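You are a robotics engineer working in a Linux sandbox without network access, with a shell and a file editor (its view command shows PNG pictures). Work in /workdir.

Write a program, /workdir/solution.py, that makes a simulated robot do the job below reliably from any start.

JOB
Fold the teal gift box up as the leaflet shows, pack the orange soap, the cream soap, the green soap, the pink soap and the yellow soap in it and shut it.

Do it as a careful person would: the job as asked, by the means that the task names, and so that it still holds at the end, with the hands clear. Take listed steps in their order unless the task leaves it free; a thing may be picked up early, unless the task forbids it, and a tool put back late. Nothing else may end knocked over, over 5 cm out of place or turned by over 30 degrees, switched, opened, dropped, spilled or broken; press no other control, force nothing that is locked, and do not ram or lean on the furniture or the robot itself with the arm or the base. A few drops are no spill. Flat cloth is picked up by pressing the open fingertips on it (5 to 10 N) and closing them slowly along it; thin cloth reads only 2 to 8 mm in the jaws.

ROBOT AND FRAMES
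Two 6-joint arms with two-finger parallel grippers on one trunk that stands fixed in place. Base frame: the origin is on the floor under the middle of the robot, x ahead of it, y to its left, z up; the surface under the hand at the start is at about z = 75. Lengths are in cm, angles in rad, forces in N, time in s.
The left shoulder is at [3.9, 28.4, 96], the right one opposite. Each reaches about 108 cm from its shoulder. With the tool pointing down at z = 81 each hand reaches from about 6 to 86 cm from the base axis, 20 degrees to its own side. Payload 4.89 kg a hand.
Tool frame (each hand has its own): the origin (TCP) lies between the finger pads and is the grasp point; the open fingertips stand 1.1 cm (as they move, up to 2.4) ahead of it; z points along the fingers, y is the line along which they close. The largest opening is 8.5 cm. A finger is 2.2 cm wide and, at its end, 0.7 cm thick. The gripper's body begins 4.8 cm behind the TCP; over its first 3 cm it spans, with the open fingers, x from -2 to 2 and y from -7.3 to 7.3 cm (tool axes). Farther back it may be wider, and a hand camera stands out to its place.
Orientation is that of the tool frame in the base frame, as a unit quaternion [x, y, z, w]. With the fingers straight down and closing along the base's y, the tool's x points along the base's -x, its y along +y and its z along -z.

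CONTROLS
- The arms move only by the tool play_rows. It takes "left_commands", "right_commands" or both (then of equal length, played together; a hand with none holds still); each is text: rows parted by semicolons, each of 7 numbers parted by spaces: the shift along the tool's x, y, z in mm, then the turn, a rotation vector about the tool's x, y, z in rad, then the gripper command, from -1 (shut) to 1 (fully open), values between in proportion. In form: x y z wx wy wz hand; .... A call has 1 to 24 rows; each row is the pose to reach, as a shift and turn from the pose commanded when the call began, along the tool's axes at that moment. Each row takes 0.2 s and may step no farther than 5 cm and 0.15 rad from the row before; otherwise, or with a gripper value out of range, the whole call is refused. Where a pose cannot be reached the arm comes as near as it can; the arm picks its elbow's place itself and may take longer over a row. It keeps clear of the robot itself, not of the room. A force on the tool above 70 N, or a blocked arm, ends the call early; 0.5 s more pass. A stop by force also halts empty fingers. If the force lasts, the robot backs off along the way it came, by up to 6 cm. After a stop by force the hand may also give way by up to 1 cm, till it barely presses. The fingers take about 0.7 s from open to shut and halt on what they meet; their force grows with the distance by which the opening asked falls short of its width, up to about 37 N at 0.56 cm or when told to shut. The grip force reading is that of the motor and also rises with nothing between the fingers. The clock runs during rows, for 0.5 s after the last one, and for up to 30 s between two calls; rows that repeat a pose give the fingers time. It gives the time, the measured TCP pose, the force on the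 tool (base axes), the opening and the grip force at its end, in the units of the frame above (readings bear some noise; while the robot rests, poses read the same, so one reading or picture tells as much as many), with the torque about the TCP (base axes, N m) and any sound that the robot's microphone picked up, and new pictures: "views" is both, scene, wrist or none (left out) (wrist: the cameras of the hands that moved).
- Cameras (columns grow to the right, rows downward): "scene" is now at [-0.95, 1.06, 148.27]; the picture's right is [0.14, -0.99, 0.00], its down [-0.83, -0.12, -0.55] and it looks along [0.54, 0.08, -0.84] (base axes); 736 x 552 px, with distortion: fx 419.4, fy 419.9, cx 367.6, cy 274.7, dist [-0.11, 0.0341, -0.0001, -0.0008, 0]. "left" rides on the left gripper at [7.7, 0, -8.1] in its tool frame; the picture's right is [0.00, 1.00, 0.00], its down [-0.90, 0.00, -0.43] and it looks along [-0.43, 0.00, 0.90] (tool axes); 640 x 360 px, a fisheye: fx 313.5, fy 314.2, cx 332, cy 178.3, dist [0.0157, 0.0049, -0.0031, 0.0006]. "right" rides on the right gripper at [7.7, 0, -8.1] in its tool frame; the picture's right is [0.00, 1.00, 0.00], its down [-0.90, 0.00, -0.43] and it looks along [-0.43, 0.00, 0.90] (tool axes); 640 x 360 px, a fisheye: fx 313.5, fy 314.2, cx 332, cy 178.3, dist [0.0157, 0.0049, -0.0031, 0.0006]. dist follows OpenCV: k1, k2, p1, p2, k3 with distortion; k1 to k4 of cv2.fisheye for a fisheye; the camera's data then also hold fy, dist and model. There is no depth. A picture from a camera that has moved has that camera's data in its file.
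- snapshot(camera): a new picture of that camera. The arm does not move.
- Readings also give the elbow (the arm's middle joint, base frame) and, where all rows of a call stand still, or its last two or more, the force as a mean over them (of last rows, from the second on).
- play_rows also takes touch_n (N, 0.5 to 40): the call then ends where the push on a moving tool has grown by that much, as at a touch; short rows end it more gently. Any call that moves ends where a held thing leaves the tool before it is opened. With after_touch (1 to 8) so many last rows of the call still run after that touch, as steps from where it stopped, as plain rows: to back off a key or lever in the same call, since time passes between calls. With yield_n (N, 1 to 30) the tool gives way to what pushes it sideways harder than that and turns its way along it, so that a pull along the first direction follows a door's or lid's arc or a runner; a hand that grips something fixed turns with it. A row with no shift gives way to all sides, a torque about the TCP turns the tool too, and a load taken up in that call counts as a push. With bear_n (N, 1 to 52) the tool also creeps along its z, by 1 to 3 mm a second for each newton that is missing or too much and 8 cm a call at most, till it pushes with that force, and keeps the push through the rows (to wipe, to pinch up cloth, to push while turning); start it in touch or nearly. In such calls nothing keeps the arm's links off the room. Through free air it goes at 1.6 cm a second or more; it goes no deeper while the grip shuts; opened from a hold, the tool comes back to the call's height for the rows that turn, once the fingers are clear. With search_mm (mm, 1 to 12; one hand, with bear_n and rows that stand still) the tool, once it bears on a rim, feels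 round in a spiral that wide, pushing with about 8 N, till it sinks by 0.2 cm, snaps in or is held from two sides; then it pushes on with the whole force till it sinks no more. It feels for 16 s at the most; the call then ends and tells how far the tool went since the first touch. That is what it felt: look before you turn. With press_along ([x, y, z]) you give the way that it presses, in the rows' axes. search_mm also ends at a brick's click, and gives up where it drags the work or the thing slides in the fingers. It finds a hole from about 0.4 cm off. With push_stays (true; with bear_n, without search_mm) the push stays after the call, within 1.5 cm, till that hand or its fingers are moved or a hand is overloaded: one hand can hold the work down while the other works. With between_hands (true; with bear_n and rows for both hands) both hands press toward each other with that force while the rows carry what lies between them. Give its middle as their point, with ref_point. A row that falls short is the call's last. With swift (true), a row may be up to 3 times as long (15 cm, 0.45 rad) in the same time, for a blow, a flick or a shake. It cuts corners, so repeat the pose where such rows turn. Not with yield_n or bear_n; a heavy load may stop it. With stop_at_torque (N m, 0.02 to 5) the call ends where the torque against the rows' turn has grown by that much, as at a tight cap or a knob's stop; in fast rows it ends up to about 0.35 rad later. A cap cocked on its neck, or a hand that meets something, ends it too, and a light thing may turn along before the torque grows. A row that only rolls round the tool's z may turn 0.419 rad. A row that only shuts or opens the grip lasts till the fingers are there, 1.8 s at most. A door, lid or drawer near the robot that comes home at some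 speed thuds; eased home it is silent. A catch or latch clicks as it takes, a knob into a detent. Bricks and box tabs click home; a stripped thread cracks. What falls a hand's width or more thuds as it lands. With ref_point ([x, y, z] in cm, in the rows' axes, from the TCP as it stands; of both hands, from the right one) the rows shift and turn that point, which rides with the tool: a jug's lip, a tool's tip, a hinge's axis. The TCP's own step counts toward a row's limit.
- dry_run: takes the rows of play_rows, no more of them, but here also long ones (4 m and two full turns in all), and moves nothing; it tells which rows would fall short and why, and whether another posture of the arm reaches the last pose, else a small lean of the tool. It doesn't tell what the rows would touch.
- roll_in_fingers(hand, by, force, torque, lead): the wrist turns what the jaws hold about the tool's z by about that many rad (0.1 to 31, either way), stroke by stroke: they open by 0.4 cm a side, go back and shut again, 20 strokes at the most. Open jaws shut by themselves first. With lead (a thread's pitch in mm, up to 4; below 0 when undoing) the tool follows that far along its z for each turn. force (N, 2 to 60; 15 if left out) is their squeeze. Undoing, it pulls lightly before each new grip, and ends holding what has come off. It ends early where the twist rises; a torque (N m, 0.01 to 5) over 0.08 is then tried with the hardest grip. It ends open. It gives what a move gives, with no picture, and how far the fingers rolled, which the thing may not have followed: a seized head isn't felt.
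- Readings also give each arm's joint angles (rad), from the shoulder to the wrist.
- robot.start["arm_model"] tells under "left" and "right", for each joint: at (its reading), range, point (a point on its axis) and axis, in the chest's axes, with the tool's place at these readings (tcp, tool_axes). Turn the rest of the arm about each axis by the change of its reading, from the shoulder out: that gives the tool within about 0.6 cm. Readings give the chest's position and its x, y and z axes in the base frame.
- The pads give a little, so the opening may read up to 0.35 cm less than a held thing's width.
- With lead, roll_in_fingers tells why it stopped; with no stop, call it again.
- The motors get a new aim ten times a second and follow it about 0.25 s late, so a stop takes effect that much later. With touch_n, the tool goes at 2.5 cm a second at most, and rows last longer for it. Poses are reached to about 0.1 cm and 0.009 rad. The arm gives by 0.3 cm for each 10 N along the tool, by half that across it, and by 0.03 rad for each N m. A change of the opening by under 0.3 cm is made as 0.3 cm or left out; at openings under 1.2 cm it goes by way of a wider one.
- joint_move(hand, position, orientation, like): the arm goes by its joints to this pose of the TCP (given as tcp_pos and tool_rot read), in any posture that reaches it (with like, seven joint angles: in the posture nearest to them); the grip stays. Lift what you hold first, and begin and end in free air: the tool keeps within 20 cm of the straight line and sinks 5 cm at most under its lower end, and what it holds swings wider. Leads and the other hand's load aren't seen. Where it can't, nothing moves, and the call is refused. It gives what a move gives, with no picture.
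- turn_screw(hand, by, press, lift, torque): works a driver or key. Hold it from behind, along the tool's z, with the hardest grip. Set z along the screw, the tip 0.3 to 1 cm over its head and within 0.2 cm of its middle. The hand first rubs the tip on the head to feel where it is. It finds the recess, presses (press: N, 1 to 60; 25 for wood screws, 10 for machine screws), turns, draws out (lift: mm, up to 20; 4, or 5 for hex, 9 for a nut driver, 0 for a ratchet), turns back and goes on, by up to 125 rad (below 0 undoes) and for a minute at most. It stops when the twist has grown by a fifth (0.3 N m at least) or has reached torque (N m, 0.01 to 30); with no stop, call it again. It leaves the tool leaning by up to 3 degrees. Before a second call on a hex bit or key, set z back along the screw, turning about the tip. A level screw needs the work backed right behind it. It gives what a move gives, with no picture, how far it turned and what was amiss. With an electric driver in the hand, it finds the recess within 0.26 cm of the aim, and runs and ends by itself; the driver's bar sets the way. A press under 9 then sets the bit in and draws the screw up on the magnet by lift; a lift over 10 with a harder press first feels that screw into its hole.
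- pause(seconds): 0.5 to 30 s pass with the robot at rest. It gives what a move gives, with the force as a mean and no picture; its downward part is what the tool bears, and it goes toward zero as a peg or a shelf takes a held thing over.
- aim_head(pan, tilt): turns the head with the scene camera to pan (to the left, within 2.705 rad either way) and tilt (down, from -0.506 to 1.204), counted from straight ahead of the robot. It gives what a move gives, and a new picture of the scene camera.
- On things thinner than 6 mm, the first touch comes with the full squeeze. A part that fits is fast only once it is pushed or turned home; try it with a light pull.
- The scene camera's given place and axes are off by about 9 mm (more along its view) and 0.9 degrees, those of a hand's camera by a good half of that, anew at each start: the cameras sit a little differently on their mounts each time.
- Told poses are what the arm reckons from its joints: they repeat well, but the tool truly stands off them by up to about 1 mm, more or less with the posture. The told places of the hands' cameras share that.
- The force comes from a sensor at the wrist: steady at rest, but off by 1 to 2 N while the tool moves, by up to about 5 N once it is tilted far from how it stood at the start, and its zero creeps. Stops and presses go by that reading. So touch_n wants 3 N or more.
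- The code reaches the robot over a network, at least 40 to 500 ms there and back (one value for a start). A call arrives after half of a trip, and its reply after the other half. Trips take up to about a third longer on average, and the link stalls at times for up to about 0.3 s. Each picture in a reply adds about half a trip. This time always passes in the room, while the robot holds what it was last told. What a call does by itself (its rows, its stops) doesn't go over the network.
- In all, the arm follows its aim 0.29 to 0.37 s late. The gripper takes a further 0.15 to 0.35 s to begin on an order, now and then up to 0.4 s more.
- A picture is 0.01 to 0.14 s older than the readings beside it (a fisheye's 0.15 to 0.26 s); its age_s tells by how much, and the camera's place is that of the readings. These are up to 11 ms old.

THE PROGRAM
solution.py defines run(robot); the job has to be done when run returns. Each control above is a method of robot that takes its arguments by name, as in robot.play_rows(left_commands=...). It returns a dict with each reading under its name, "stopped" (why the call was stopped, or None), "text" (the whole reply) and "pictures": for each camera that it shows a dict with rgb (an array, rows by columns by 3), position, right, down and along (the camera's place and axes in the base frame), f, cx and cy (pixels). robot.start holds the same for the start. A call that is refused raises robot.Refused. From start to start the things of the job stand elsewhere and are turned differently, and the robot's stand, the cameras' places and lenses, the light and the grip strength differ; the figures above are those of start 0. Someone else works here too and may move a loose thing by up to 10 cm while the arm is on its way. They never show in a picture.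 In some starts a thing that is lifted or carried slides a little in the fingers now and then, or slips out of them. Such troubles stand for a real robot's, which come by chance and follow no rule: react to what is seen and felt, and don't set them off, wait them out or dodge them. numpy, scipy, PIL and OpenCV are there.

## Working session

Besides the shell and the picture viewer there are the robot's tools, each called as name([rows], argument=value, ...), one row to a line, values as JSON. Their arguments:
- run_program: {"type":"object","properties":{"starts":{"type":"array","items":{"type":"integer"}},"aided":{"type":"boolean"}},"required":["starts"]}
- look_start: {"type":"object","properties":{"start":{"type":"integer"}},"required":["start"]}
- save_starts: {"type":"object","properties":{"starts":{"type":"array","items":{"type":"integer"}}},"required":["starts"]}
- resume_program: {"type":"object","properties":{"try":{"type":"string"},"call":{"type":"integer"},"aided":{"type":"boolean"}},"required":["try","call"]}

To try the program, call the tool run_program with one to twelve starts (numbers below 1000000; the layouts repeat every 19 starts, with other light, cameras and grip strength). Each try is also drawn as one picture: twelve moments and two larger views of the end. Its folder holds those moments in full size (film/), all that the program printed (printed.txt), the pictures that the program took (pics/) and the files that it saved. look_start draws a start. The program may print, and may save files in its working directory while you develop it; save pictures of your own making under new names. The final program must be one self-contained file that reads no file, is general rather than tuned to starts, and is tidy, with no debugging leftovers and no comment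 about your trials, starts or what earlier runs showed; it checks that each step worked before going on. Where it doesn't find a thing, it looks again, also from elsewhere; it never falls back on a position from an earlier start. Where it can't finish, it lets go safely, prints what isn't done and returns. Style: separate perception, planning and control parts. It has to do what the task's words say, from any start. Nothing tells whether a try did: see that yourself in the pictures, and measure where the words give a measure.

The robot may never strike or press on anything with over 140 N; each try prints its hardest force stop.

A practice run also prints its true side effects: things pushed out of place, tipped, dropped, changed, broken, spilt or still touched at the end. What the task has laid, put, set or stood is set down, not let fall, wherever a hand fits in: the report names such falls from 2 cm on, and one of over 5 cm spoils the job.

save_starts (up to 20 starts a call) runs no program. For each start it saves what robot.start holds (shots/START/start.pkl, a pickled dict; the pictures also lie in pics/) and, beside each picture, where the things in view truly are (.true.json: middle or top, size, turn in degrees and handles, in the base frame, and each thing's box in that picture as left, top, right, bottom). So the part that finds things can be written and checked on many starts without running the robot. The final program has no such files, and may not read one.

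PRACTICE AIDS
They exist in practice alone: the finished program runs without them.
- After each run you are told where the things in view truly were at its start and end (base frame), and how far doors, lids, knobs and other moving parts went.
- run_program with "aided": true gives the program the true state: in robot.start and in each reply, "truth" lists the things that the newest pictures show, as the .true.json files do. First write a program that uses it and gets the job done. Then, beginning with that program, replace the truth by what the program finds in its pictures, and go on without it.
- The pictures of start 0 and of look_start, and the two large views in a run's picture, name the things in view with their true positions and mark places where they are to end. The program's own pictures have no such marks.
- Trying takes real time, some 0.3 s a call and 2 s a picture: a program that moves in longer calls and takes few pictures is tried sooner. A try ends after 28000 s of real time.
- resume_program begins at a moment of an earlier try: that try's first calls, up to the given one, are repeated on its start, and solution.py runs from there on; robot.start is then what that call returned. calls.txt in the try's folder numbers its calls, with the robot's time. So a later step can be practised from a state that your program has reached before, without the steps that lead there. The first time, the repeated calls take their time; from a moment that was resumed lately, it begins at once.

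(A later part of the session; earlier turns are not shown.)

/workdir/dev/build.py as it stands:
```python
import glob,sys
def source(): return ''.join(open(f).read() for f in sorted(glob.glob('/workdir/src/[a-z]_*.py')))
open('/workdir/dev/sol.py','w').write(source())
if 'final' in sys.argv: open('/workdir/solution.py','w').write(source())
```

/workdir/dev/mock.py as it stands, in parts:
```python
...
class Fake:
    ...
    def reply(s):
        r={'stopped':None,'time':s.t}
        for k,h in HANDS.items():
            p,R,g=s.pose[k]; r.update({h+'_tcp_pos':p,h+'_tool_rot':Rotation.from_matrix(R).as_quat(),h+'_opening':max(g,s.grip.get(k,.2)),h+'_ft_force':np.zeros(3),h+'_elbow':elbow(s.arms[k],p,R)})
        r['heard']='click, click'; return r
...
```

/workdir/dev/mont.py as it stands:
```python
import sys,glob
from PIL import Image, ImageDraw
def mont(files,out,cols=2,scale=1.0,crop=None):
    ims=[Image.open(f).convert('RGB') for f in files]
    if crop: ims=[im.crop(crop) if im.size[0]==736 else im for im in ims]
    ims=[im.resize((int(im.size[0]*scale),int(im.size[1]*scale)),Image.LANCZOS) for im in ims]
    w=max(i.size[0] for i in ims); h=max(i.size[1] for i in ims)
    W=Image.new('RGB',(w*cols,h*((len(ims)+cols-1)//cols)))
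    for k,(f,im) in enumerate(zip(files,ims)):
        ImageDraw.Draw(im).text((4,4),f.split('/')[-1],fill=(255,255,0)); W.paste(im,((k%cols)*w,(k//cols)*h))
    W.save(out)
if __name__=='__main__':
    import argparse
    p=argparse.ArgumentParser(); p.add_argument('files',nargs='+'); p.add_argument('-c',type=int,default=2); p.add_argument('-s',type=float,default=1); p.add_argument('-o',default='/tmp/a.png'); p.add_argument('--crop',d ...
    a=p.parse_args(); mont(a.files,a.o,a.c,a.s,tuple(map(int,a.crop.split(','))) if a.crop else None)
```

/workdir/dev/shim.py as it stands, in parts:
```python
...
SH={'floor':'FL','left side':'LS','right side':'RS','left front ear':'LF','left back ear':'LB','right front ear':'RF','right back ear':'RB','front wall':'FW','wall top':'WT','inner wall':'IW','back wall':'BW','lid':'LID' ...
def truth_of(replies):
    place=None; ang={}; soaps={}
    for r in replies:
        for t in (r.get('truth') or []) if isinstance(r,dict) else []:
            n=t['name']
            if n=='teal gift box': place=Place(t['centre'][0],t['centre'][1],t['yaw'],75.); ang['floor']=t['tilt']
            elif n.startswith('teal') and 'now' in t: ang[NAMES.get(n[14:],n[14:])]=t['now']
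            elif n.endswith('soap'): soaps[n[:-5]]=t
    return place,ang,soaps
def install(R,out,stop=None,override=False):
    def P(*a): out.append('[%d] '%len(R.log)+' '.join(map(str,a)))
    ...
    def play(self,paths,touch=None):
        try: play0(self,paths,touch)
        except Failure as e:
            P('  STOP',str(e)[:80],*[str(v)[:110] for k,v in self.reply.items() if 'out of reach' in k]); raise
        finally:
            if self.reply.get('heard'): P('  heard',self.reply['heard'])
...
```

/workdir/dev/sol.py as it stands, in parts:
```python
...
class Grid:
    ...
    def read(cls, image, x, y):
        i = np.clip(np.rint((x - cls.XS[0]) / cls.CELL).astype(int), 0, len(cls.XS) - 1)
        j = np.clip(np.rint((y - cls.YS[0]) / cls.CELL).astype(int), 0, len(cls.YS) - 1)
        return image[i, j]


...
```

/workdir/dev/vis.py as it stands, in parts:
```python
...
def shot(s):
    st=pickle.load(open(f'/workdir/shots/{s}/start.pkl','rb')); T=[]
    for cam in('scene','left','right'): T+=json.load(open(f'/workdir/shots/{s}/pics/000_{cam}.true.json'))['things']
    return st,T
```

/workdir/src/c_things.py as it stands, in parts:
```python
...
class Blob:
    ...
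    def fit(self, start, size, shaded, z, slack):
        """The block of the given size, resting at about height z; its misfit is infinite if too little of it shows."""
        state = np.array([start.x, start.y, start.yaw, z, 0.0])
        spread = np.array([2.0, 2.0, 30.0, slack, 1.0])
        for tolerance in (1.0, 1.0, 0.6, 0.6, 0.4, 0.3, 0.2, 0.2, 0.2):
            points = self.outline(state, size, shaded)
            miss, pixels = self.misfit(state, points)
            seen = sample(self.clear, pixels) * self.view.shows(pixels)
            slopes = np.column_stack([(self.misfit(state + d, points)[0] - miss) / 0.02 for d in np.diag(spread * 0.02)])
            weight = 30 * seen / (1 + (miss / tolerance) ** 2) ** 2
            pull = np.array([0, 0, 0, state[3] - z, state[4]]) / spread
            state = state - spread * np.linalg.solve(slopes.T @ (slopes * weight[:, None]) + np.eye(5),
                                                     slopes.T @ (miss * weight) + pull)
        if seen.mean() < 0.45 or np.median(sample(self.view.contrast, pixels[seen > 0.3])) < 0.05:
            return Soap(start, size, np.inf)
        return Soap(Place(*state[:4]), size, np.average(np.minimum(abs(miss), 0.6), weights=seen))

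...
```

View /tmp/a.png

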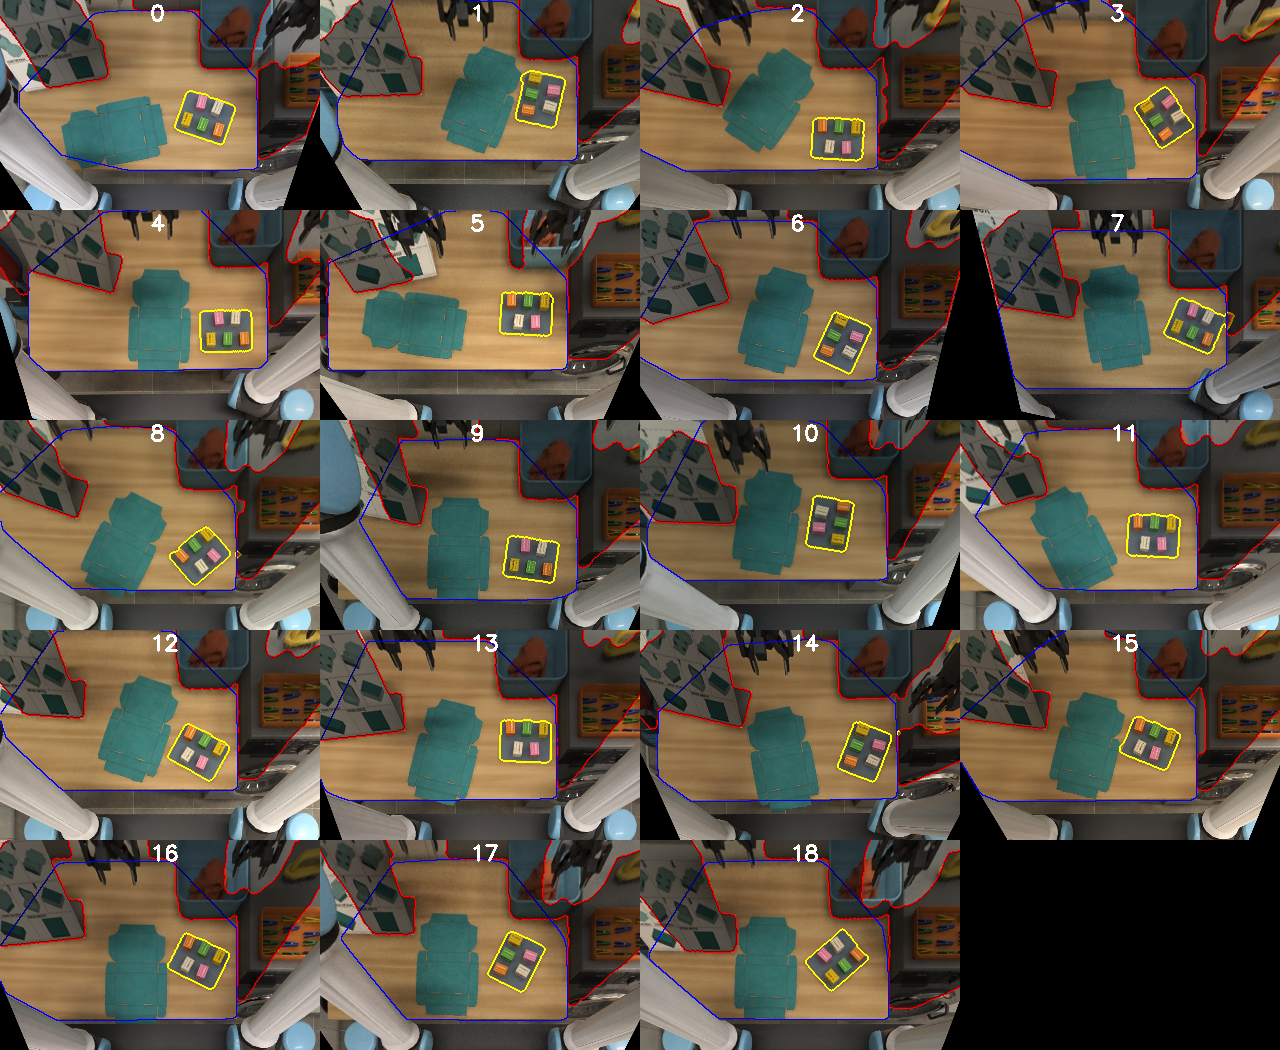

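```bash
cd /workdir/dev; seq 0 18 | xargs -P 2 -I{} sh -c 'python3 mock.py {} > /tmp/mk{} 2>&1'; for i in $(seq 0 18); do grep -v -E "folded, packed|travel<shut lid|travel<raise_back lid" /tmp/mk$i | sed 's/fold_sides://g; s/<make_room//; s/<pack<pack_soaps//' | cut -c1-260; done
```

```text
0 t 884 calls 325 pics 73 worker 1 slide(-1,)(43 19 -100) roll_front:slide(1,)(51 13 -90) raise_back:slide(1,)(34 13 -95) fold_wings:slide(1,)(36 18 -90) fold_flap:slide(1,)(34 13 -95) pack_soaps:slide(1,)(45 21 -105) w4 w4 w6 w4 w6
1 t 838 calls 307 pics 69 worker -1 slide(1,)(52 6 -80) raise_back:slide(1,)(40 0 -85) fold_wings:slide(1,)(39 7 -90) pack_soaps:slide(1,)(46 12 -100) w4 w6 w4 w6 w4
2 t 883 calls 328 pics 75 worker -1 slide(1,)(46 15 -90) fold_ears:slide(1,)(46 18 -90) roll_front:slide(-1,)(51 12 -90) raise_back:slide(-1,)(34 16 -95) fold_wings:slide(1,)(36 15 -70) fold_flap:slide(1,)(34 16 -95) pack_soaps:slide(1,)(40 16 -95) w4 w4 w6 w4
    things right -0.4 travel<park<survey 
3 t 876 calls 328 pics 74 worker -1 drag()(38 13 -82) slide(-1,)(39 18 -90) fold_ears:slide(1,)(48 12 -70) raise_back:slide(1,)(33 15 -95) fold_wings:slide(1,)(31 13 -75) fold_flap:slide(1,)(31 10 -90) pack_soaps:slide(1,)(43 16 -95) w4 w4 w6 w4 w6
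    things right -4.9 travel<park<survey 
4 t 845 calls 310 pics 71 worker 1 slide(-1,)(43 9 -90) roll_front:slide(1,)(52 7 -90) raise_back:slide(1,)(39 6 -95) fold_wings:slide(1,)(39 0 -85) pack_soaps:slide(1,)(45 4 -90) w4 w4 w4 w6 w6
    things right -4.4 travel<park<survey 
5 t 843 calls 308 pics 68 worker -1 drag()(43 22 -8) slide(1,)(52 19 -90) raise_back:slide(1,)(39 18 -95) pack_soaps:slide(1,)(48 22 -110) w4 w4 w4 w6 w6
6 t 829 calls 304 pics 67 worker -1 fold_ears:slide(1,)(49 16 -80) raise_back:slide(1,)(33 15 -90) pack_soaps:slide(1,)(40 16 -95) w4 w4 w6 w4 w6
7 t 857 calls 314 pics 69 worker 1 fold_ears:slide(1,)(40 3 -90) roll_front:slide(1,)(48 -3 -70) raise_back:slide(1,)(30 1 -80) pack_soaps:slide(1,)(36 4 -90) w4 w4 w6 w4 w6
8 t 814 calls 299 pics 67 worker -1 slide(1,)(49 18 -90) raise_back:slide(1,)(34 15 -85) pack_soaps:slide(1,)(40 16 -95) w4 w4 w4 w6 w6
9 t 862 calls 316 pics 71 worker 1 fold_ears:slide(1,)(42 9 -90) fold_ears:slide(1,)(40 10 -95) roll_front:slide(1,)(49 9 -75) raise_back:slide(-1,)(31 6 -80) pack_soaps:slide(-1,)(37 12 -90) w4 w4 w6 w4 w6
10 t 935 calls 349 pics 79 worker -1 slide(1,)(48 19 -90) fold_ears:slide(-1,)(46 13 -75) fold_ears:slide(-1,)(48 19 -90) roll_front:slide(-1,)(51 15 -75) raise_back:slide(1,)(37 18 -100) fold_wings:slide(1,)(37 13 -70) fold_wings:slide(1,)(39 12 -70) fold_fla
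    reach right -1.1 raise_back roll 56
    reach right -0.7 travel<raise_back roll 56
    things left -0.2 lift_edge<fold<fold_wings 
    things left -0.1 fold<fold_wings 
    things left -0.4 tuck_wings<shut 
11 t 837 calls 307 pics 69 worker -1 slide(1,)(51 19 -90) raise_back:slide(1,)(34 18 -90) fold_wings:slide(1,)(46 18 -95) pack_soaps:slide(1,)(46 28 -110) w4 w4 w6 w4 w6
12 t 837 calls 309 pics 68 worker -1 drag()(49 17 -109) slide(-1,)(52 21 -80) raise_back:slide(1,)(39 13 -85) pack_soaps:slide(1,)(48 24 -110) w4 w4 w6 w4 w6
    things right -2.1 travel<park<survey 
13 t 849 calls 310 pics 69 worker -1 fold_ears:slide(1,)(49 12 -85) raise_back:slide(1,)(39 7 -80) fold_wings:slide(1,)(37 19 -95) pack_soaps:slide(1,)(46 24 -110) w4 w4 w4 w6 w6
14 t 819 calls 300 pics 67 worker 1 slide(1,)(49 6 -85) raise_back:slide(1,)(34 3 -80) pack_soaps:slide(1,)(40 4 -90) w4 w4 w6 w4 w6
    things right -0.2 travel<park<survey 
15 t 859 calls 320 pics 71 worker -1 fold_ears:slide(-1,)(48 18 -75) raise_back:slide(-1,)(37 19 -95) fold_wings:slide(1,)(34 19 -75) fold_flap:slide(1,)(34 18 -95) pack_soaps:slide(1,)(49 25 -110) w4 w4 w6 w4 w6
    things left -0.5 tuck_wings<shut 
16 t 842 calls 311 pics 69 worker -1 fold_ears:slide(-1,)(49 13 -90) raise_back:slide(-1,)(30 16 -90) fold_wings:slide(1,)(39 19 -95) pack_soaps:slide(1,)(45 22 -105) w4 w4 w6 w4 w6
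    things right -1.1 travel<park<survey 
17 t 882 calls 326 pics 73 worker -1 fold_ears:slide(1,)(46 15 -85) roll_front:slide(1,)(51 15 -90) raise_back:slide(1,)(39 15 -95) fold_wings:slide(1,)(30 18 -90) fold_flap:slide(1,)(37 15 -95) pack_soaps:slide(1,)(43 19 -100) w4 w4 w6 w4 w6
18 t 890 calls 330 pics 75 worker 1 fold_ears:slide(-1,)(43 12 -80) fold_ears:slide(-1,)(46 16 -90) roll_front:slide(-1,)(48 15 -75) raise_back:slide(1,)(31 16 -90) fold_wings:slide(1,)(31 10 -70) fold_flap:slide(1,)(30 15 -100) pack_soaps:slide(1,)(40 15 -90)
    reach right -0.7 raise_back roll 61
```

```bash
cd /workdir/dev; python3 - <<'E'
from vis import *
for s in range(19):
    st,T=shot(s); print(s,np.round(st['left_tcp_pos']),np.round(st['right_tcp_pos']),end=' | ')
    print([ (t['name'],t.get('centre') or t.get('top'),t.get('size')) for t in {t['name']:t for t in T}.values() if 'soap' not in t['name'][-4:] and not t['name'].startswith('teal')] if s in(3,4) else '')
E
cd ..; python3 dev/mont.py shots/3/pics/000_scene.png shots/3/pics/000_right.png shots/4/pics/000_scene.png shots/4/pics/000_right.png -c 2 -s 1
```

```text
0 [ 64.  20. 106.] [ 53. -34. 103.] | 
1 [ 56.   6. 105.] [ 58. -49. 106.] | 
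2 [ 55.  24. 103.] [ 63. -29. 100.] | 
3 [ 53.  17. 108.] [ 66. -38. 100.] | [('clothes peg', [55.7, -51.9, 86.0], [6.8, 1.0, 1.1]), ('clothes peg jaw', [48.8, -42.9, 86.0], None)]
4 [ 56.   3. 106.] [ 62. -49. 100.] | [('clothes peg jaw', [55.0, -57.9, 86.0], None), ('clothes peg', [59.3, -66.5, 86.0], [6.8, 1.0, 1.1])]
5 [ 52.  20. 105.] [ 57. -18. 102.] | 
6 [ 54.  16. 108.] [ 60. -37. 105.] | 
7 [ 56.   2. 103.] [ 55. -55. 109.] | 
8 [ 62.  29. 104.] [ 61. -27. 101.] | 
9 [67. 13. 99.] [ 61. -38. 107.] | 
10 [ 56.  20. 100.] [ 72. -29.  99.] | 
11 [ 67.  36. 100.] [ 59. -22. 109.] | 
12 [ 65.  27. 108.] [ 69. -39. 102.] | 
13 [ 52.  21. 106.] [ 66. -37. 106.] | 
14 [ 55.  11. 103.] [ 46. -39.  99.] | 
15 [ 54.  24. 105.] [ 65. -30. 105.] | 
16 [ 54.  15. 104.] [ 65. -28.  96.] | 
17 [ 66.  22. 103.] [ 57. -25. 101.] | 
18 [ 61.  23. 103.] [ 51. -23. 105.] | 
```

View /tmp/a.png

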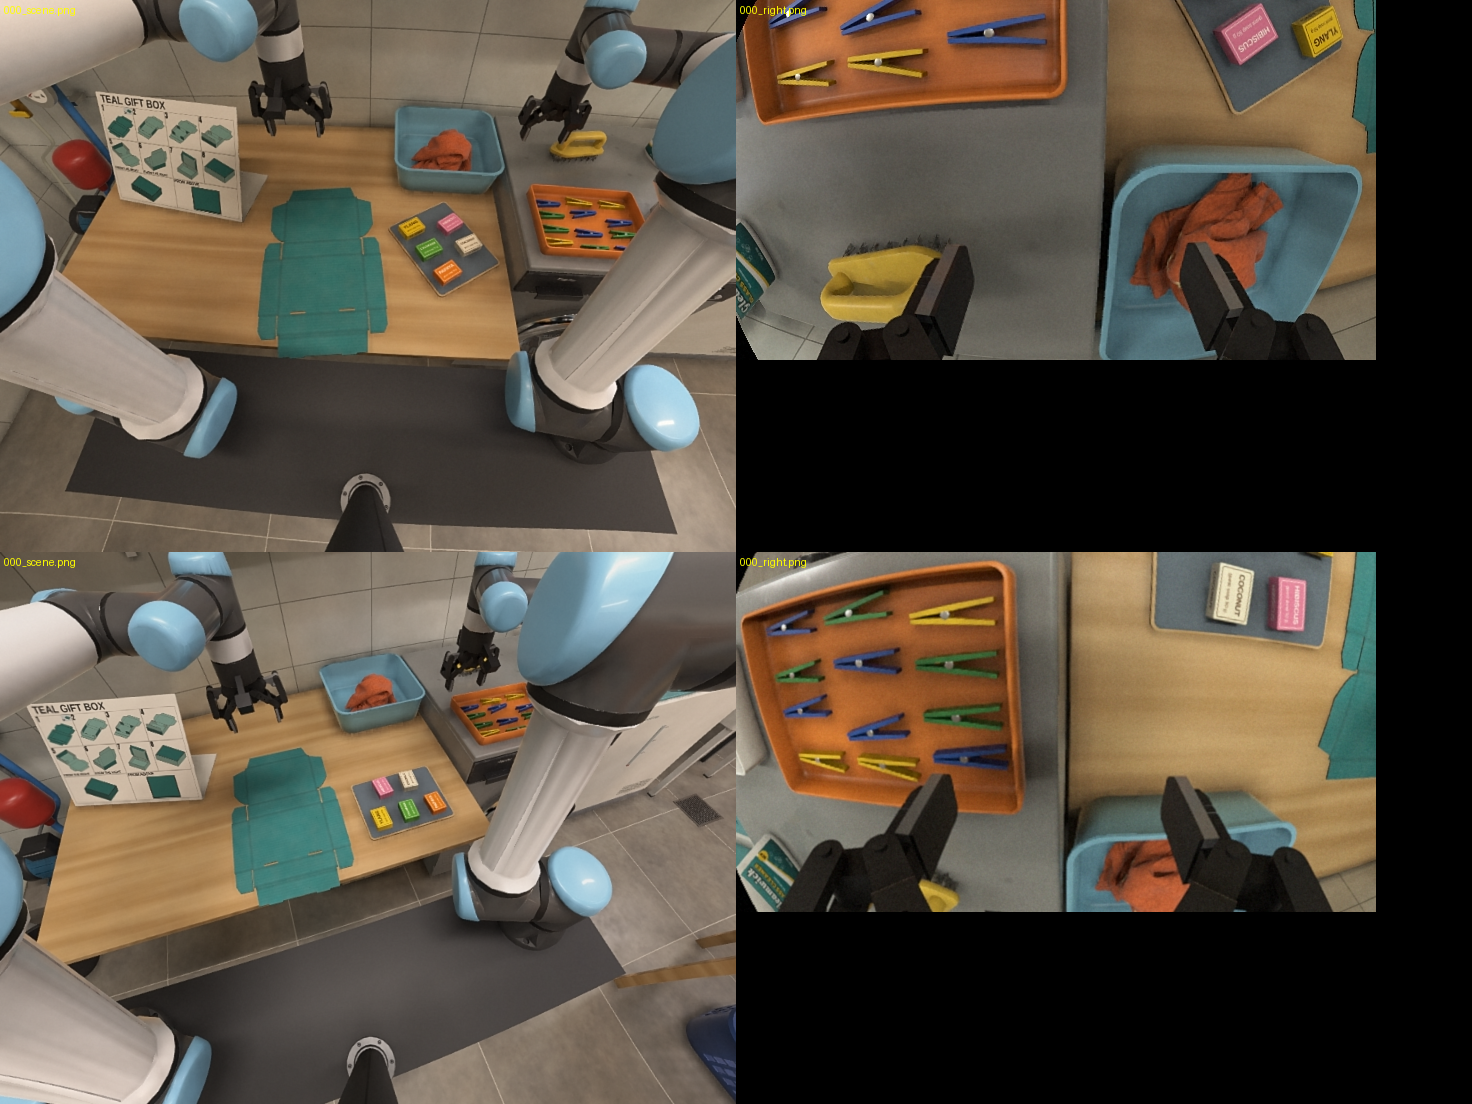

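```bash
cd /workdir; python3 - <<'E'
p='dev/shim.py'; s=open(p).read()
s=s.replace("""        try: play0(self,paths,touch)
""","""        if self.reply.get('time',0)>CAP: P('CAP'); raise SystemExit
        try: play0(self,paths,touch)
""").replace("def truth_of(","CAP=1250\ndef truth_of(")
open(p,'w').write(s)
p='src/c_things.py'; s=open(p).read()
s=s.replace("pixels[seen > 0.3])) < 0.05","pixels[seen > 0.3])) < 0.08")
open(p,'w').write(s)
E
cd dev; python3 build.py; python3 t2.py 2>&1 | cut -c1-100 | head -19 | awk '{print NF}' | tr '\n' ' '; cat ../solution.py; ls resume.json
```

```text
13 13 13 13 13 13 13 13 13 13 13 13 13 13 13 13 13 13 13 import sys; sys.path.insert(0,'/workdir/dev')
import shim
def run(robot): shim.main(robot,show=0)
ls: cannot access 'resume.json': No such file or directory
```

run_program(starts=[19,21,25,27,28,29,30,32,34,35,36,37], aided=true)

```text
start 19: the program ran to its end; ended at 558 s after 191 calls; force stops 2, the hardest at 76 N; side effects: none; picture: runs/057_start19/film.png
truly, at the start (base frame, cm): teal gift box middle [44.2, 20.7, 75.1], turned 11.0 degrees; orange soap middle [43.0, -23.6, 76.8], turned -16.0 degrees; teal gift box inside top [44.1, 20.9, 75.3], turned 11.0 degrees; cream soap middle [53.8, -23.0, 76.8], turned -23.0 degrees; green soap middle [45.6, -16.0, 76.8], turned -21.0 degrees; pink soap middle [56.4, -15.5, 76.8], turned -14.0 degrees; yellow soap middle [48.2, -8.4, 76.8], turned -18.0 degrees; teal gift box right front ear middle [59.0, 12.6, 75.1], turned to -0.0 degrees (shut 90.0, open 0.0); teal gift box right side middle [57.0, 23.2, 75.1], turned to 0.0 degrees (shut 90.0, open 0.0); teal gift box front wall middle [46.2, 10.3, 75.1], turned to -0.0 degrees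 (shut 90.0, open 0.0); teal gift box wall top middle [46.7, 7.6, 75.1], turned to -0.0 degrees (shut 90.0, open 0.0); teal gift box inner wall middle [47.2, 5.0, 75.1], turned to -0.0 degrees (shut 90.0, open 0.0); clothes peg jaw middle [62.2, -52.8, 86.0], turned to -0.0 degrees (shut 0.0, open 18.0); clothes peg middle [59.4, -52.9, 86.0], turned -91.0 degrees; clothes peg middle [63.2, -52.7, 86.0], turned -89.0 degrees; clothes peg jaw middle [58.3, -52.9, 86.0], turned to -0.0 degrees (shut 0.0, open 18.0)
truly, at the end (base frame, cm): teal gift box middle [51.4, 15.0, 75.2], turned -90.0 degrees; orange soap middle [43.0, -23.6, 76.8], turned -16.0 degrees; teal gift box inside top [51.6, 15.0, 75.3], turned -90.0 degrees; cream soap middle [53.8, -23.0, 76.8], turned -23.0 degrees; green soap middle [45.6, -16.0, 76.8], turned -21.0 degrees; pink soap middle [56.4, -15.5, 76.8], turned -14.0 degrees; yellow soap middle [48.2, -8.4, 76.8], turned -18.0 degrees; teal gift box inner wall middle [42.1, 15.0, 81.3], turned to 23.4 degrees (shut 90.0, open 0.0); teal gift box wall top middle [40.4, 15.0, 79.3], turned to 58.2 degrees (shut 90.0, open 0.0); teal gift box front wall middle [41.7, 15.0, 77.1], turned to 51.8 degrees (shut 90.0, open 0.0); teal gift box right front ear middle [43.4, 7.2, 77.7], turned to 86.4 degrees (shut 90.0, open 0.0); teal gift box left front ear middle [43.4, 22.8, 77.7], turned to 87.4 degrees (shut 90.0, open 0.0); teal gift box left back ear middle [59.1, 23.1, 77.6], turned to 91.3 degrees (shut 90.0, open 0.0); teal gift box left side middle [51.4, 25.8, 77.6], turned to 87.9 degrees (shut 90.0, open 0.0); teal gift box right side middle [51.4, 4.3, 77.6], turned to 87.4 degrees (shut 90.0, open 0.0); teal gift box right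 back ear middle [59.2, 7.0, 77.7], turned to 90.6 degrees (shut 90.0, open 0.0)
truly, parts that move: teal gift box right front ear turns from 90 (shut) to 0 (open) degrees: -0 at the start, -26.9 to 150.5 on the way, 86.4 at the end; teal gift box right side turns from 90 (shut) to 0 (open) degrees: 0 at the start, 0 to 145.7 on the way, 87.4 at the end; teal gift box front wall turns from 90 (shut) to 0 (open) degrees: -0 at the start, -0 to 90.4 on the way, 51.8 at the end; teal gift box wall top turns from 90 (shut) to 0 (open) degrees: -0 at the start, -0 to 100.3 on the way, 58.2 at the end; teal gift box inner wall turns from 90 (shut) to 0 (open) degrees: -0 at the start, -0 to 46.8 on the way, 23.4 at the end; clothes peg jaw turns from 0 (shut) to 18 (open) degrees: -0 at the start, -0 to -0 on the way, -0 at the end; clothes peg jaw turns from 0 (shut) to 18 (open) degrees: -0 at the start, -0 to -0 on the way, -0 at the end; clothes peg jaw turns from 0 (shut) to 18 (open) degrees: -0 at the start, -0 to -0 on the way, -0 at the end
 
real 2073 s 21:45:39 {'play_rows': 1645, 'aim_head': 4, 'snapshot': 116, 'pause': 269}

start 21: the program ran to its end; ended at 1121 s after 471 calls; force stops 0; side effects: none; picture: runs/057_start21/film.png
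truly, at the start (base frame, cm): teal gift box middle [53.9, 23.8, 75.1], turned -124.0 degrees; orange soap middle [45.1, -6.1, 76.8], turned 180.0 degrees; teal gift box inside top [54.0, 23.7, 75.3], turned -124.0 degrees; cream soap middle [34.9, -9.5, 76.8], turned 173.0 degrees; green soap middle [44.7, -14.1, 76.8], turned 175.0 degrees; pink soap middle [34.4, -17.5, 76.8], turned -178.0 degrees; yellow soap middle [44.2, -22.1, 76.8], turned 178.0 degrees; clothes peg jaw middle [58.3, -43.0, 86.0], turned to -0.0 degrees (shut 0.0, open 18.0); clothes peg middle [59.3, -42.9, 86.0], turned -91.0 degrees; clothes peg jaw middle [62.1, -42.8, 86.0], turned to -0.0 degrees (shut 0.0, open 18.0); clothes peg middle [54.9, -42.9, 86.0], turned -92.0 degrees; clothes peg middle [63.2, -42.8, 86.0], turned -89.0 degrees; clothes peg jaw middle [53.8, -42.9, 86.0], turned to -0.0 degrees (shut 0.0, open 18.0); clothes peg middle [51.1, -42.9, 86.0], turned -89.0 degrees; clothes peg jaw middle [50.0, -42.9, 86.0], turned to -0.0 degrees (shut 0.0, open 18.0); teal gift box right side middle [46.6, 12.9, 75.1], turned to 0.0 degrees (shut 90.0, open 0.0)
truly, at the end (base frame, cm): teal gift box inside top [40.3, 16.7, 75.3], turned -95.0 degrees; teal gift box right lid wing middle [39.4, 6.4, 77.8], turned to 87.8 degrees (shut 90.0, open 0.0); teal gift box right side middle [39.1, 6.1, 77.6], turned to 89.5 degrees (shut 90.0, open 0.0); teal gift box left side middle [41.1, 27.3, 77.6], turned to 89.5 degrees (shut 90.0, open 0.0); teal gift box left lid wing middle [41.3, 26.9, 77.8], turned to 87.8 degrees (shut 90.0, open 0.0); teal gift box wall top middle [32.3, 17.4, 80.0], turned to 90.1 degrees (shut 90.0, open 0.0); teal gift box lid middle [40.6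, 16.6, 79.6], turned to 92.4 degrees (shut 90.0, open 0.0); teal gift box front wall middle [32.0, 17.4, 77.6], turned to 89.4 degrees (shut 90.0, open 0.0); teal gift box lid flap middle [33.0, 17.3, 77.3], turned to 87.8 degrees (shut 90.0, open 0.0); soap board middle [39.7, -13.8, 75.4], turned 177.0 degrees
truly, parts that move: clothes peg jaw turns from 0 (shut) to 18 (open) degrees: -0 at the start, -0 to -0 on the way, -0 at the end; clothes peg jaw turns from 0 (shut) to 18 (open) degrees: -0 at the start, -0 to -0 on the way, -0 at the end; clothes peg jaw turns from 0 (shut) to 18 (open) degrees: -0 at the start, -0 to -0 on the way, -0 at the end; clothes peg jaw turns from 0 (shut) to 18 (open) degrees: -0 at the start, -0 to -0 on the way, -0 at the end; teal gift box right side turns from 90 (shut) to 0 (open) degrees: 0 at the start, 0 to 145.1 on the way, 89.5 at the end; clothes peg jaw turns from 0 (shut) to 18 (open) degrees: -0 at the start, -0 to -0 on the way, -0 at the end; clothes peg jaw turns from 0 (shut) to 18 (open) degrees: -0 at the start, -0 to -0 on the way, -0 at the end; teal gift box back wall turns from 90 (shut) to 0 (open) degrees: -0 at the start, -0.2 to 90.6 on the way, 90.1 at the end
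 
real 3805 s 22:14:31 {'play_rows': 3079, 'aim_head': 4, 'snapshot': 238, 'pause': 360}

start 25: the program ran to its end; ended at 553 s after 192 calls; force stops 0; side effects: none; picture: runs/057_start25/film.png
truly, at the start (base frame, cm): teal gift box middle [47.8, 18.1, 75.1], turned -105.0 degrees; orange soap middle [37.9, -8.5, 76.8], turned -112.0 degrees; teal gift box inside top [47.9, 18.1, 75.3], turned -105.0 degrees; cream soap middle [37.4, -19.3, 76.8], turned -119.0 degrees; green soap middle [45.1, -11.8, 76.8], turned -117.0 degrees; pink soap middle [44.6, -22.6, 76.8], turned -110.0 degrees; yellow soap middle [52.4, -15.1, 76.8], turned -114.0 degrees; clothes peg middle [63.2, -42.7, 86.0], turned -89.0 degrees; clothes peg jaw middle [62.2, -42.8, 86.0], turned to -0.0 degrees (shut 0.0, open 18.0); clothes peg middle [59.4, -42.9, 86.0], turned -91.0 degrees; clothes peg jaw middle [58.3, -42.9, 86.0], turned to -0.0 degrees (shut 0.0, open 18.0); clothes peg middle [54.9, -42.9, 86.0], turned -92.0 degrees; clothes peg jaw middle [53.9, -42.9, 86.0], turned to -0.0 degrees (shut 0.0, open 18.0); clothes peg middle [64.4, -51.7, 86.0], turned -98.0 degrees; clothes peg jaw middle [63.3, -51.6, 86.0], turned to -0.0 degrees (shut 0.0, open 18.0); clothes peg middle [51.1, -42.9, 86.0], turned -89.0 degrees
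truly, at the end (base frame, cm): teal gift box middle [49.0, 16.8, 75.2], turned -85.0 degrees; orange soap middle [37.9, -8.5, 76.8], turned -112.0 degrees; teal gift box inside top [49.2, 16.8, 75.3], turned -85.0 degrees; cream soap middle [37.4, -19.3, 76.8], turned -119.0 degrees; green soap middle [45.1, -11.8, 76.8], turned -117.0 degrees; pink soap middle [44.6, -22.6, 76.8], turned -110.0 degrees; yellow soap middle [52.4, -15.1, 76.8], turned -114.0 degrees; teal gift box inner wall middle [39.0, 15.8, 81.5], turned to 51.4 degrees (shut 90.0, open 0.0); teal gift box wall top middle [37.8, 15.7, 79.3], turned to 19.9 degrees (shut 90.0, open 0.0); teal gift box front wall middle [39.4, 15.9, 77.1], turned to 51.8 degrees (shut 90.0, open 0.0); teal gift box right front ear middle [41.8, 8.2, 77.7], turned to 86.0 degrees (shut 90.0, open 0.0); teal gift box left front ear middle [40.3, 23.8, 77.7], turned to 85.9 degrees (shut 90.0, open 0.0); teal gift box left side middle [48.0, 27.5, 77.6], turned to 87.9 degrees (shut 90.0, open 0.0); teal gift box right side middle [50.0, 6.1, 77.6], turned to 86.6 degrees (shut 90.0, open 0.0); teal gift box right back ear middle [57.5, 9.5, 77.7], turned to 91.0 degrees (shut 90.0, open 0.0); teal gift box left back ear middle [55.9, 25.5, 77.6], turned to 92.1 degrees (shut 90.0, open 0.0)
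truly, parts that move: clothes peg jaw turns from 0 (shut) to 18 (open) degrees: -0 at the start, -0 to -0 on the way, -0 at the end; clothes peg jaw turns from 0 (shut) to 18 (open) degrees: -0 at the start, -0 to -0 on the way, -0 at the end; clothes peg jaw turns from 0 (shut) to 18 (open) degrees: -0 at the start, -0 to -0 on the way, -0 at the end; clothes peg jaw turns from 0 (shut) to 18 (open) degrees: -0 at the start, -0 to -0 on the way, -0 at the end; clothes peg jaw turns from 0 (shut) to 18 (open) degrees: -0 at the start, -0 to -0 on the way, -0 at the end; clothes peg jaw turns from 0 (shut) to 18 (open) degrees: -0 at the start, -0 to -0 on the way, -0 at the end; clothes peg jaw turns from 0 (shut) to 18 (open) degrees: -0 at the start, -0 to -0 on the way, -0 at the end; teal gift box back wall turns from 90 (shut) to 0 (open) degrees: -0 at the start, -0.4 to -0 on the way, -0.4 at the end
 
real 2203 s 21:47:47 {'play_rows': 1780, 'aim_head': 4, 'snapshot': 96, 'pause': 286}

start 27: the program ran to its end; ended at 1208 s after 448 calls; force stops 0; side effects: none; picture: runs/057_start27/film.png
truly, at the start (base frame, cm): teal gift box middle [40.8, 25.4, 75.1], turned -116.0 degrees; orange soap middle [40.4, -6.2, 76.8], turned -137.0 degrees; teal gift box inside top [40.9, 25.3, 75.3], turned -116.0 degrees; cream soap middle [35.4, -15.8, 76.8], turned -144.0 degrees; green soap middle [45.6, -12.3, 76.8], turned -142.0 degrees; pink soap middle [40.6, -21.9, 76.8], turned -135.0 degrees; yellow soap middle [50.8, -18.4, 76.8], turned -139.0 degrees; clothes peg middle [63.2, -42.7, 86.0], turned -89.0 degrees; clothes peg jaw middle [62.2, -42.8, 86.0], turned to -0.0 degrees (shut 0.0, open 18.0); clothes peg middle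 [59.4, -42.9, 86.0], turned -91.0 degrees; clothes peg jaw middle [58.3, -42.9, 86.0], turned to -0.0 degrees (shut 0.0, open 18.0); clothes peg middle [54.9, -42.9, 86.0], turned -92.0 degrees; clothes peg jaw middle [53.9, -42.9, 86.0], turned to -0.0 degrees (shut 0.0, open 18.0); clothes peg middle [51.1, -42.9, 86.0], turned -89.0 degrees; clothes peg jaw middle [50.0, -42.9, 86.0], turned to -0.0 degrees (shut 0.0, open 18.0); teal gift box back wall middle [50.3, 20.8, 75.1], turned to -0.0 degrees (shut 90.0, open 0.0)
truly, at the end (base frame, cm): teal gift box inside top [39.9, 15.1, 75.3], turned -96.0 degrees; teal gift box right lid wing middle [39.0, 4.9, 77.8], turned to 87.8 degrees (shut 90.0, open 0.0); teal gift box right side middle [38.7, 4.5, 77.6], turned to 89.5 degrees (shut 90.0, open 0.0); teal gift box left side middle [40.8, 25.7, 77.6], turned to 89.5 degrees (shut 90.0, open 0.0); teal gift box left lid wing middle [41.0, 25.3, 77.8], turned to 87.8 degrees (shut 90.0, open 0.0); teal gift box wall top middle [31.9, 15.9, 80.0], turned to 82.7 degrees (shut 90.0, open 0.0); teal gift box lid middle [40.2, 15.1, 79.6], turned to 92.2 degrees (shut 90.0, open 0.0); teal gift box inner wall middle [32.3, 15.8, 77.7], turned to 96.4 degrees (shut 90.0, open 0.0); teal gift box front wall middle [31.6, 15.9, 77.6], turned to 89.4 degrees (shut 90.0, open 0.0); teal gift box lid flap middle [32.7, 15.8, 77.3], turned to 88.2 degrees (shut 90.0, open 0.0); teal gift box back wall middle [47.9, 14.3, 77.6], turned to 90.3 degrees (shut 90.0, open 0.0); soap board middle [41.8, -15.6, 75.4], turned -140.0 degrees
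truly, parts that move: clothes peg jaw turns from 0 (shut) to 18 (open) degrees: -0 at the start, -0 to -0 on the way, -0 at the end; clothes peg jaw turns from 0 (shut) to 18 (open) degrees: -0 at the start, -0 to -0 on the way, -0 at the end; clothes peg jaw turns from 0 (shut) to 18 (open) degrees: -0 at the start, -0 to -0 on the way, -0 at the end; clothes peg jaw turns from 0 (shut) to 18 (open) degrees: -0 at the start, -0 to -0 on the way, -0 at the end; teal gift box back wall turns from 90 (shut) to 0 (open) degrees: -0 at the start, -0.1 to 90.6 on the way, 90.3 at the end; clothes peg jaw turns from 0 (shut) to 18 (open) degrees: -0 at the start, -0 to -0 on the way, -0 at the end; clothes peg jaw turns from 0 (shut) to 18 (open) degrees: -0 at the start, -0 to -0 on the way, -0 at the end; clothes peg jaw turns from 0 (shut) to 18 (open) degrees: -0 at the start, -0 to -0 on the way, -0 at the end
 
real 4116 s 22:19:40 {'play_rows': 3319, 'aim_head': 3, 'snapshot': 268, 'pause': 422}

start 28: the program ran to its end; ended at 1128 s after 384 calls; force stops 0; side effects: none; picture: runs/057_start28/film.png
truly, at the start (base frame, cm): teal gift box middle [38.3, 15.4, 75.1], turned -92.0 degrees; orange soap middle [33.7, -27.9, 76.8], turned -5.0 degrees; teal gift box inside top [38.5, 15.4, 75.3], turned -92.0 degrees; cream soap middle [44.2, -25.3, 76.8], turned -12.0 degrees; green soap middle [34.8, -20.0, 76.8], turned -10.0 degrees; pink soap middle [45.3, -17.4, 76.8], turned -3.0 degrees; yellow soap middle [35.9, -12.1, 76.8], turned -7.0 degrees; clothes peg middle [58.2, -52.8, 86.0], turned -89.0 degrees; clothes peg jaw middle [57.1, -52.8, 86.0], turned to -0.0 degrees (shut 0.0, open 18.0); clothes peg middle [54.3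, -52.9, 86.0], turned -91.0 degrees; clothes peg jaw middle [53.3, -53.0, 86.0], turned to -0.0 degrees (shut 0.0, open 18.0); clothes peg middle [49.9, -52.9, 86.0], turned -92.0 degrees; clothes peg jaw middle [48.8, -52.9, 86.0], turned to -0.0 degrees (shut 0.0, open 18.0); clothes peg middle [59.4, -61.7, 86.0], turned -98.0 degrees; clothes peg jaw middle [58.3, -61.6, 86.0], turned to -0.0 degrees (shut 0.0, open 18.0); clothes peg middle [46.1, -52.9, 86.0], turned -89.0 degrees
truly, at the end (base frame, cm): teal gift box inside top [35.5, 11.8, 75.3], turned -91.0 degrees; teal gift box right lid wing middle [35.4, 1.6, 77.8], turned to 87.8 degrees (shut 90.0, open 0.0); teal gift box right side middle [35.1, 1.2, 77.6], turned to 89.5 degrees (shut 90.0, open 0.0); teal gift box left side middle [35.6, 22.5, 77.6], turned to 89.8 degrees (shut 90.0, open 0.0); teal gift box left lid wing middle [35.9, 22.1, 77.8], turned to 87.8 degrees (shut 90.0, open 0.0); teal gift box wall top middle [27.5, 12.0, 80.0], turned to 83.6 degrees (shut 90.0, open 0.0); teal gift box lid middle [35.8, 11.8, 79.6], turned to 92.1 degrees (shut 90.0, open 0.0); teal gift box inner wall middle [27.9, 12.0, 77.7], turned to 95.5 degrees (shut 90.0, open 0.0); teal gift box front wall middle [27.2, 12.0, 77.6], turned to 89.4 degrees (shut 90.0, open 0.0); teal gift box lid flap middle [28.2, 12.0, 77.3], turned to 88.2 degrees (shut 90.0, open 0.0); teal gift box back wall middle [43.5, 11.6, 77.6], turned to 90.4 degrees (shut 90.0, open 0.0); soap board middle [39.8, -20.7, 75.4], turned -8.0 degrees
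truly, parts that move: clothes peg jaw turns from 0 (shut) to 18 (open) degrees: -0 at the start, -0 to -0 on the way, -0 at the end; clothes peg jaw turns from 0 (shut) to 18 (open) degrees: -0 at the start, -0 to -0 on the way, -0 at the end; clothes peg jaw turns from 0 (shut) to 18 (open) degrees: -0 at the start, -0 to -0 on the way, -0 at the end; clothes peg jaw turns from 0 (shut) to 18 (open) degrees: -0 at the start, -0 to -0 on the way, -0 at the end; clothes peg jaw turns from 0 (shut) to 18 (open) degrees: -0 at the start, -0 to -0 on the way, -0 at the end; clothes peg jaw turns from 0 (shut) to 18 (open) degrees: -0 at the start, -0 to -0 on the way, -0 at the end; teal gift box back wall turns from 90 (shut) to 0 (open) degrees: -0 at the start, -0.1 to 90.6 on the way, 90.4 at the end; teal gift box left side turns from 90 (shut) to 0 (open) degrees: 0 at the start, 0 to 146.5 on the way, 89.8 at the end
 
real 3814 s 22:13:25 {'play_rows': 3030, 'aim_head': 6, 'snapshot': 285, 'pause': 396}

start 29: the program ran to its end; ended at 1056 s after 455 calls; force stops 0; side effects: none; picture: runs/057_start29/film.png
truly, at the start (base frame, cm): teal gift box middle [51.6, 21.7, 75.1], turned -99.0 degrees; orange soap middle [63.9, -16.5, 76.8], turned 83.0 degrees; teal gift box inside top [51.7, 21.7, 75.3], turned -99.0 degrees; cream soap middle [61.7, -6.0, 76.8], turned 76.0 degrees; green soap middle [56.1, -15.2, 76.8], turned 78.0 degrees; pink soap middle [53.9, -4.6, 76.8], turned 85.0 degrees; yellow soap middle [48.2, -13.8, 76.8], turned 81.0 degrees; teal gift box left back ear middle [64.0, 32.9, 75.1], turned to 0.0 degrees (shut 90.0, open 0.0); teal gift box left lid wing middle [74.2, 30.3, 75.1], turned to 0.0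 degrees (shut 90.0, open 0.0); teal gift box back wall middle [62.0, 20.0, 75.1], turned to -0.0 degrees (shut 90.0, open 0.0); teal gift box lid middle [71.9, 18.4, 75.1], turned to 0.0 degrees (shut 90.0, open 0.0); teal gift box left side middle [53.7, 34.6, 75.1], turned to 0.0 degrees (shut 90.0, open 0.0); teal gift box lid flap middle [81.4, 16.9, 75.1], turned to 0.0 degrees (shut 90.0, open 0.0); gift box leaflet middle [67.6, 57.6, 88.3], turned -92.0 degrees; clothes peg jaw middle [55.0, -47.9, 86.0], turned to -0.0 degrees (shut 0.0, open 18.0); teal gift box right back ear middle [59.8, 7.2, 75.1], turned to 0.0 degrees (shut 90.0, open 0.0)
truly, at the end (base frame, cm): teal gift box inside top [42.9, 22.6, 75.3], turned -101.0 degrees; teal gift box right side middle [40.7, 12.2, 77.6], turned to 89.5 degrees (shut 90.0, open 0.0); teal gift box right lid wing middle [41.0, 12.6, 77.8], turned to 87.7 degrees (shut 90.0, open 0.0); teal gift box left side middle [44.8, 33.1, 77.6], turned to 89.8 degrees (shut 90.0, open 0.0); teal gift box left lid wing middle [45.0, 32.7, 77.8], turned to 87.8 degrees (shut 90.0, open 0.0); teal gift box wall top middle [35.1, 24.2, 79.9], turned to 90.7 degrees (shut 90.0, open 0.0); teal gift box lid middle [43.2, 22.6, 79.6], turned to 92.6 degrees (shut 90.0, open 0.0); teal gift box front wall middle [34.7, 24.3, 77.6], turned to 89.4 degrees (shut 90.0, open 0.0); teal gift box inner wall middle [35.4, 24.1, 77.6], turned to 88.5 degrees (shut 90.0, open 0.0); teal gift box lid flap middle [35.8, 24.1, 77.3], turned to 87.6 degrees (shut 90.0, open 0.0); teal gift box back wall middle [50.8, 21.1, 77.6], turned to 89.9 degrees (shut 90.0, open 0.0); soap board middle [57.4, -11.2, 75.4], turned 83.0 degrees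; gift box leaflet middle [67.6, 57.6, 88.3], turned -92.0 degrees
truly, parts that move: teal gift box left back ear turns from 90 (shut) to 0 (open) degrees: 0 at the start, -27.9 to 152.3 on the way, 90.4 at the end; teal gift box left lid wing turns from 90 (shut) to 0 (open) degrees: 0 at the start, 0 to 94.8 on the way, 87.8 at the end; teal gift box back wall turns from 90 (shut) to 0 (open) degrees: -0 at the start, -0.6 to 90.5 on the way, 89.9 at the end; teal gift box lid turns from 90 (shut) to 0 (open) degrees: 0 at the start, -3 to 92.6 on the way, 92.6 at the end; teal gift box left side turns from 90 (shut) to 0 (open) degrees: 0 at the start, 0 to 146.5 on the way, 89.8 at the end; teal gift box lid flap turns from 90 (shut) to 0 (open) degrees: 0 at the start, 0 to 143 on the way, 87.6 at the end; clothes peg jaw turns from 0 (shut) to 18 (open) degrees: -0 at the start, -0 to -0 on the way, -0 at the end; teal gift box right back ear turns from 90 (shut) to 0 (open) degrees: 0 at the start, -25.8 to 152.5 on the way, 89.9 at the end
 
real 3582 s 22:09:28 {'play_rows': 2838, 'aim_head': 10, 'snapshot': 242, 'pause': 370}

start 30: the program ran to its end; ended at 625 s after 207 calls; force stops 0; side effects: none; picture: runs/057_start30/film.png
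truly, at the start (base frame, cm): teal gift box middle [43.7, 25.0, 75.1], turned -63.0 degrees; orange soap middle [56.4, -4.2, 76.8], turned 179.0 degrees; teal gift box inside top [43.9, 25.1, 75.3], turned -63.0 degrees; cream soap middle [46.2, -7.5, 76.8], turned 172.0 degrees; green soap middle [55.9, -12.2, 76.8], turned 174.0 degrees; pink soap middle [45.7, -15.5, 76.8], turned -179.0 degrees; yellow soap middle [55.4, -20.1, 76.8], turned 177.0 degrees; teal gift box lid middle [62.2, 34.3, 75.1], turned to 0.0 degrees (shut 90.0, open 0.0); teal gift box lid flap middle [70.7, 38.6, 75.1], turned to 0.0 degrees (shut 90.0, open 0.0); teal gift box right lid wing middle [67.9, 23.7, 75.1], turned to 0.0 degrees (shut 90.0, open 0.0); clothes peg jaw middle [62.1, -42.8, 86.0], turned to -0.0 degrees (shut 0.0, open 18.0); clothes peg middle [63.2, -42.8, 86.0], turned -89.0 degrees; clothes peg middle [59.3, -42.9, 86.0], turned -91.0 degrees; clothes peg jaw middle [58.3, -43.0, 86.0], turned to -0.0 degrees (shut 0.0, open 18.0); teal gift box left lid wing middle [57.0, 45.2, 75.1], turned to 0.0 degrees (shut 90.0, open 0.0); clothes peg middle [54.9, -42.9, 86.0], turned -92.0 degrees
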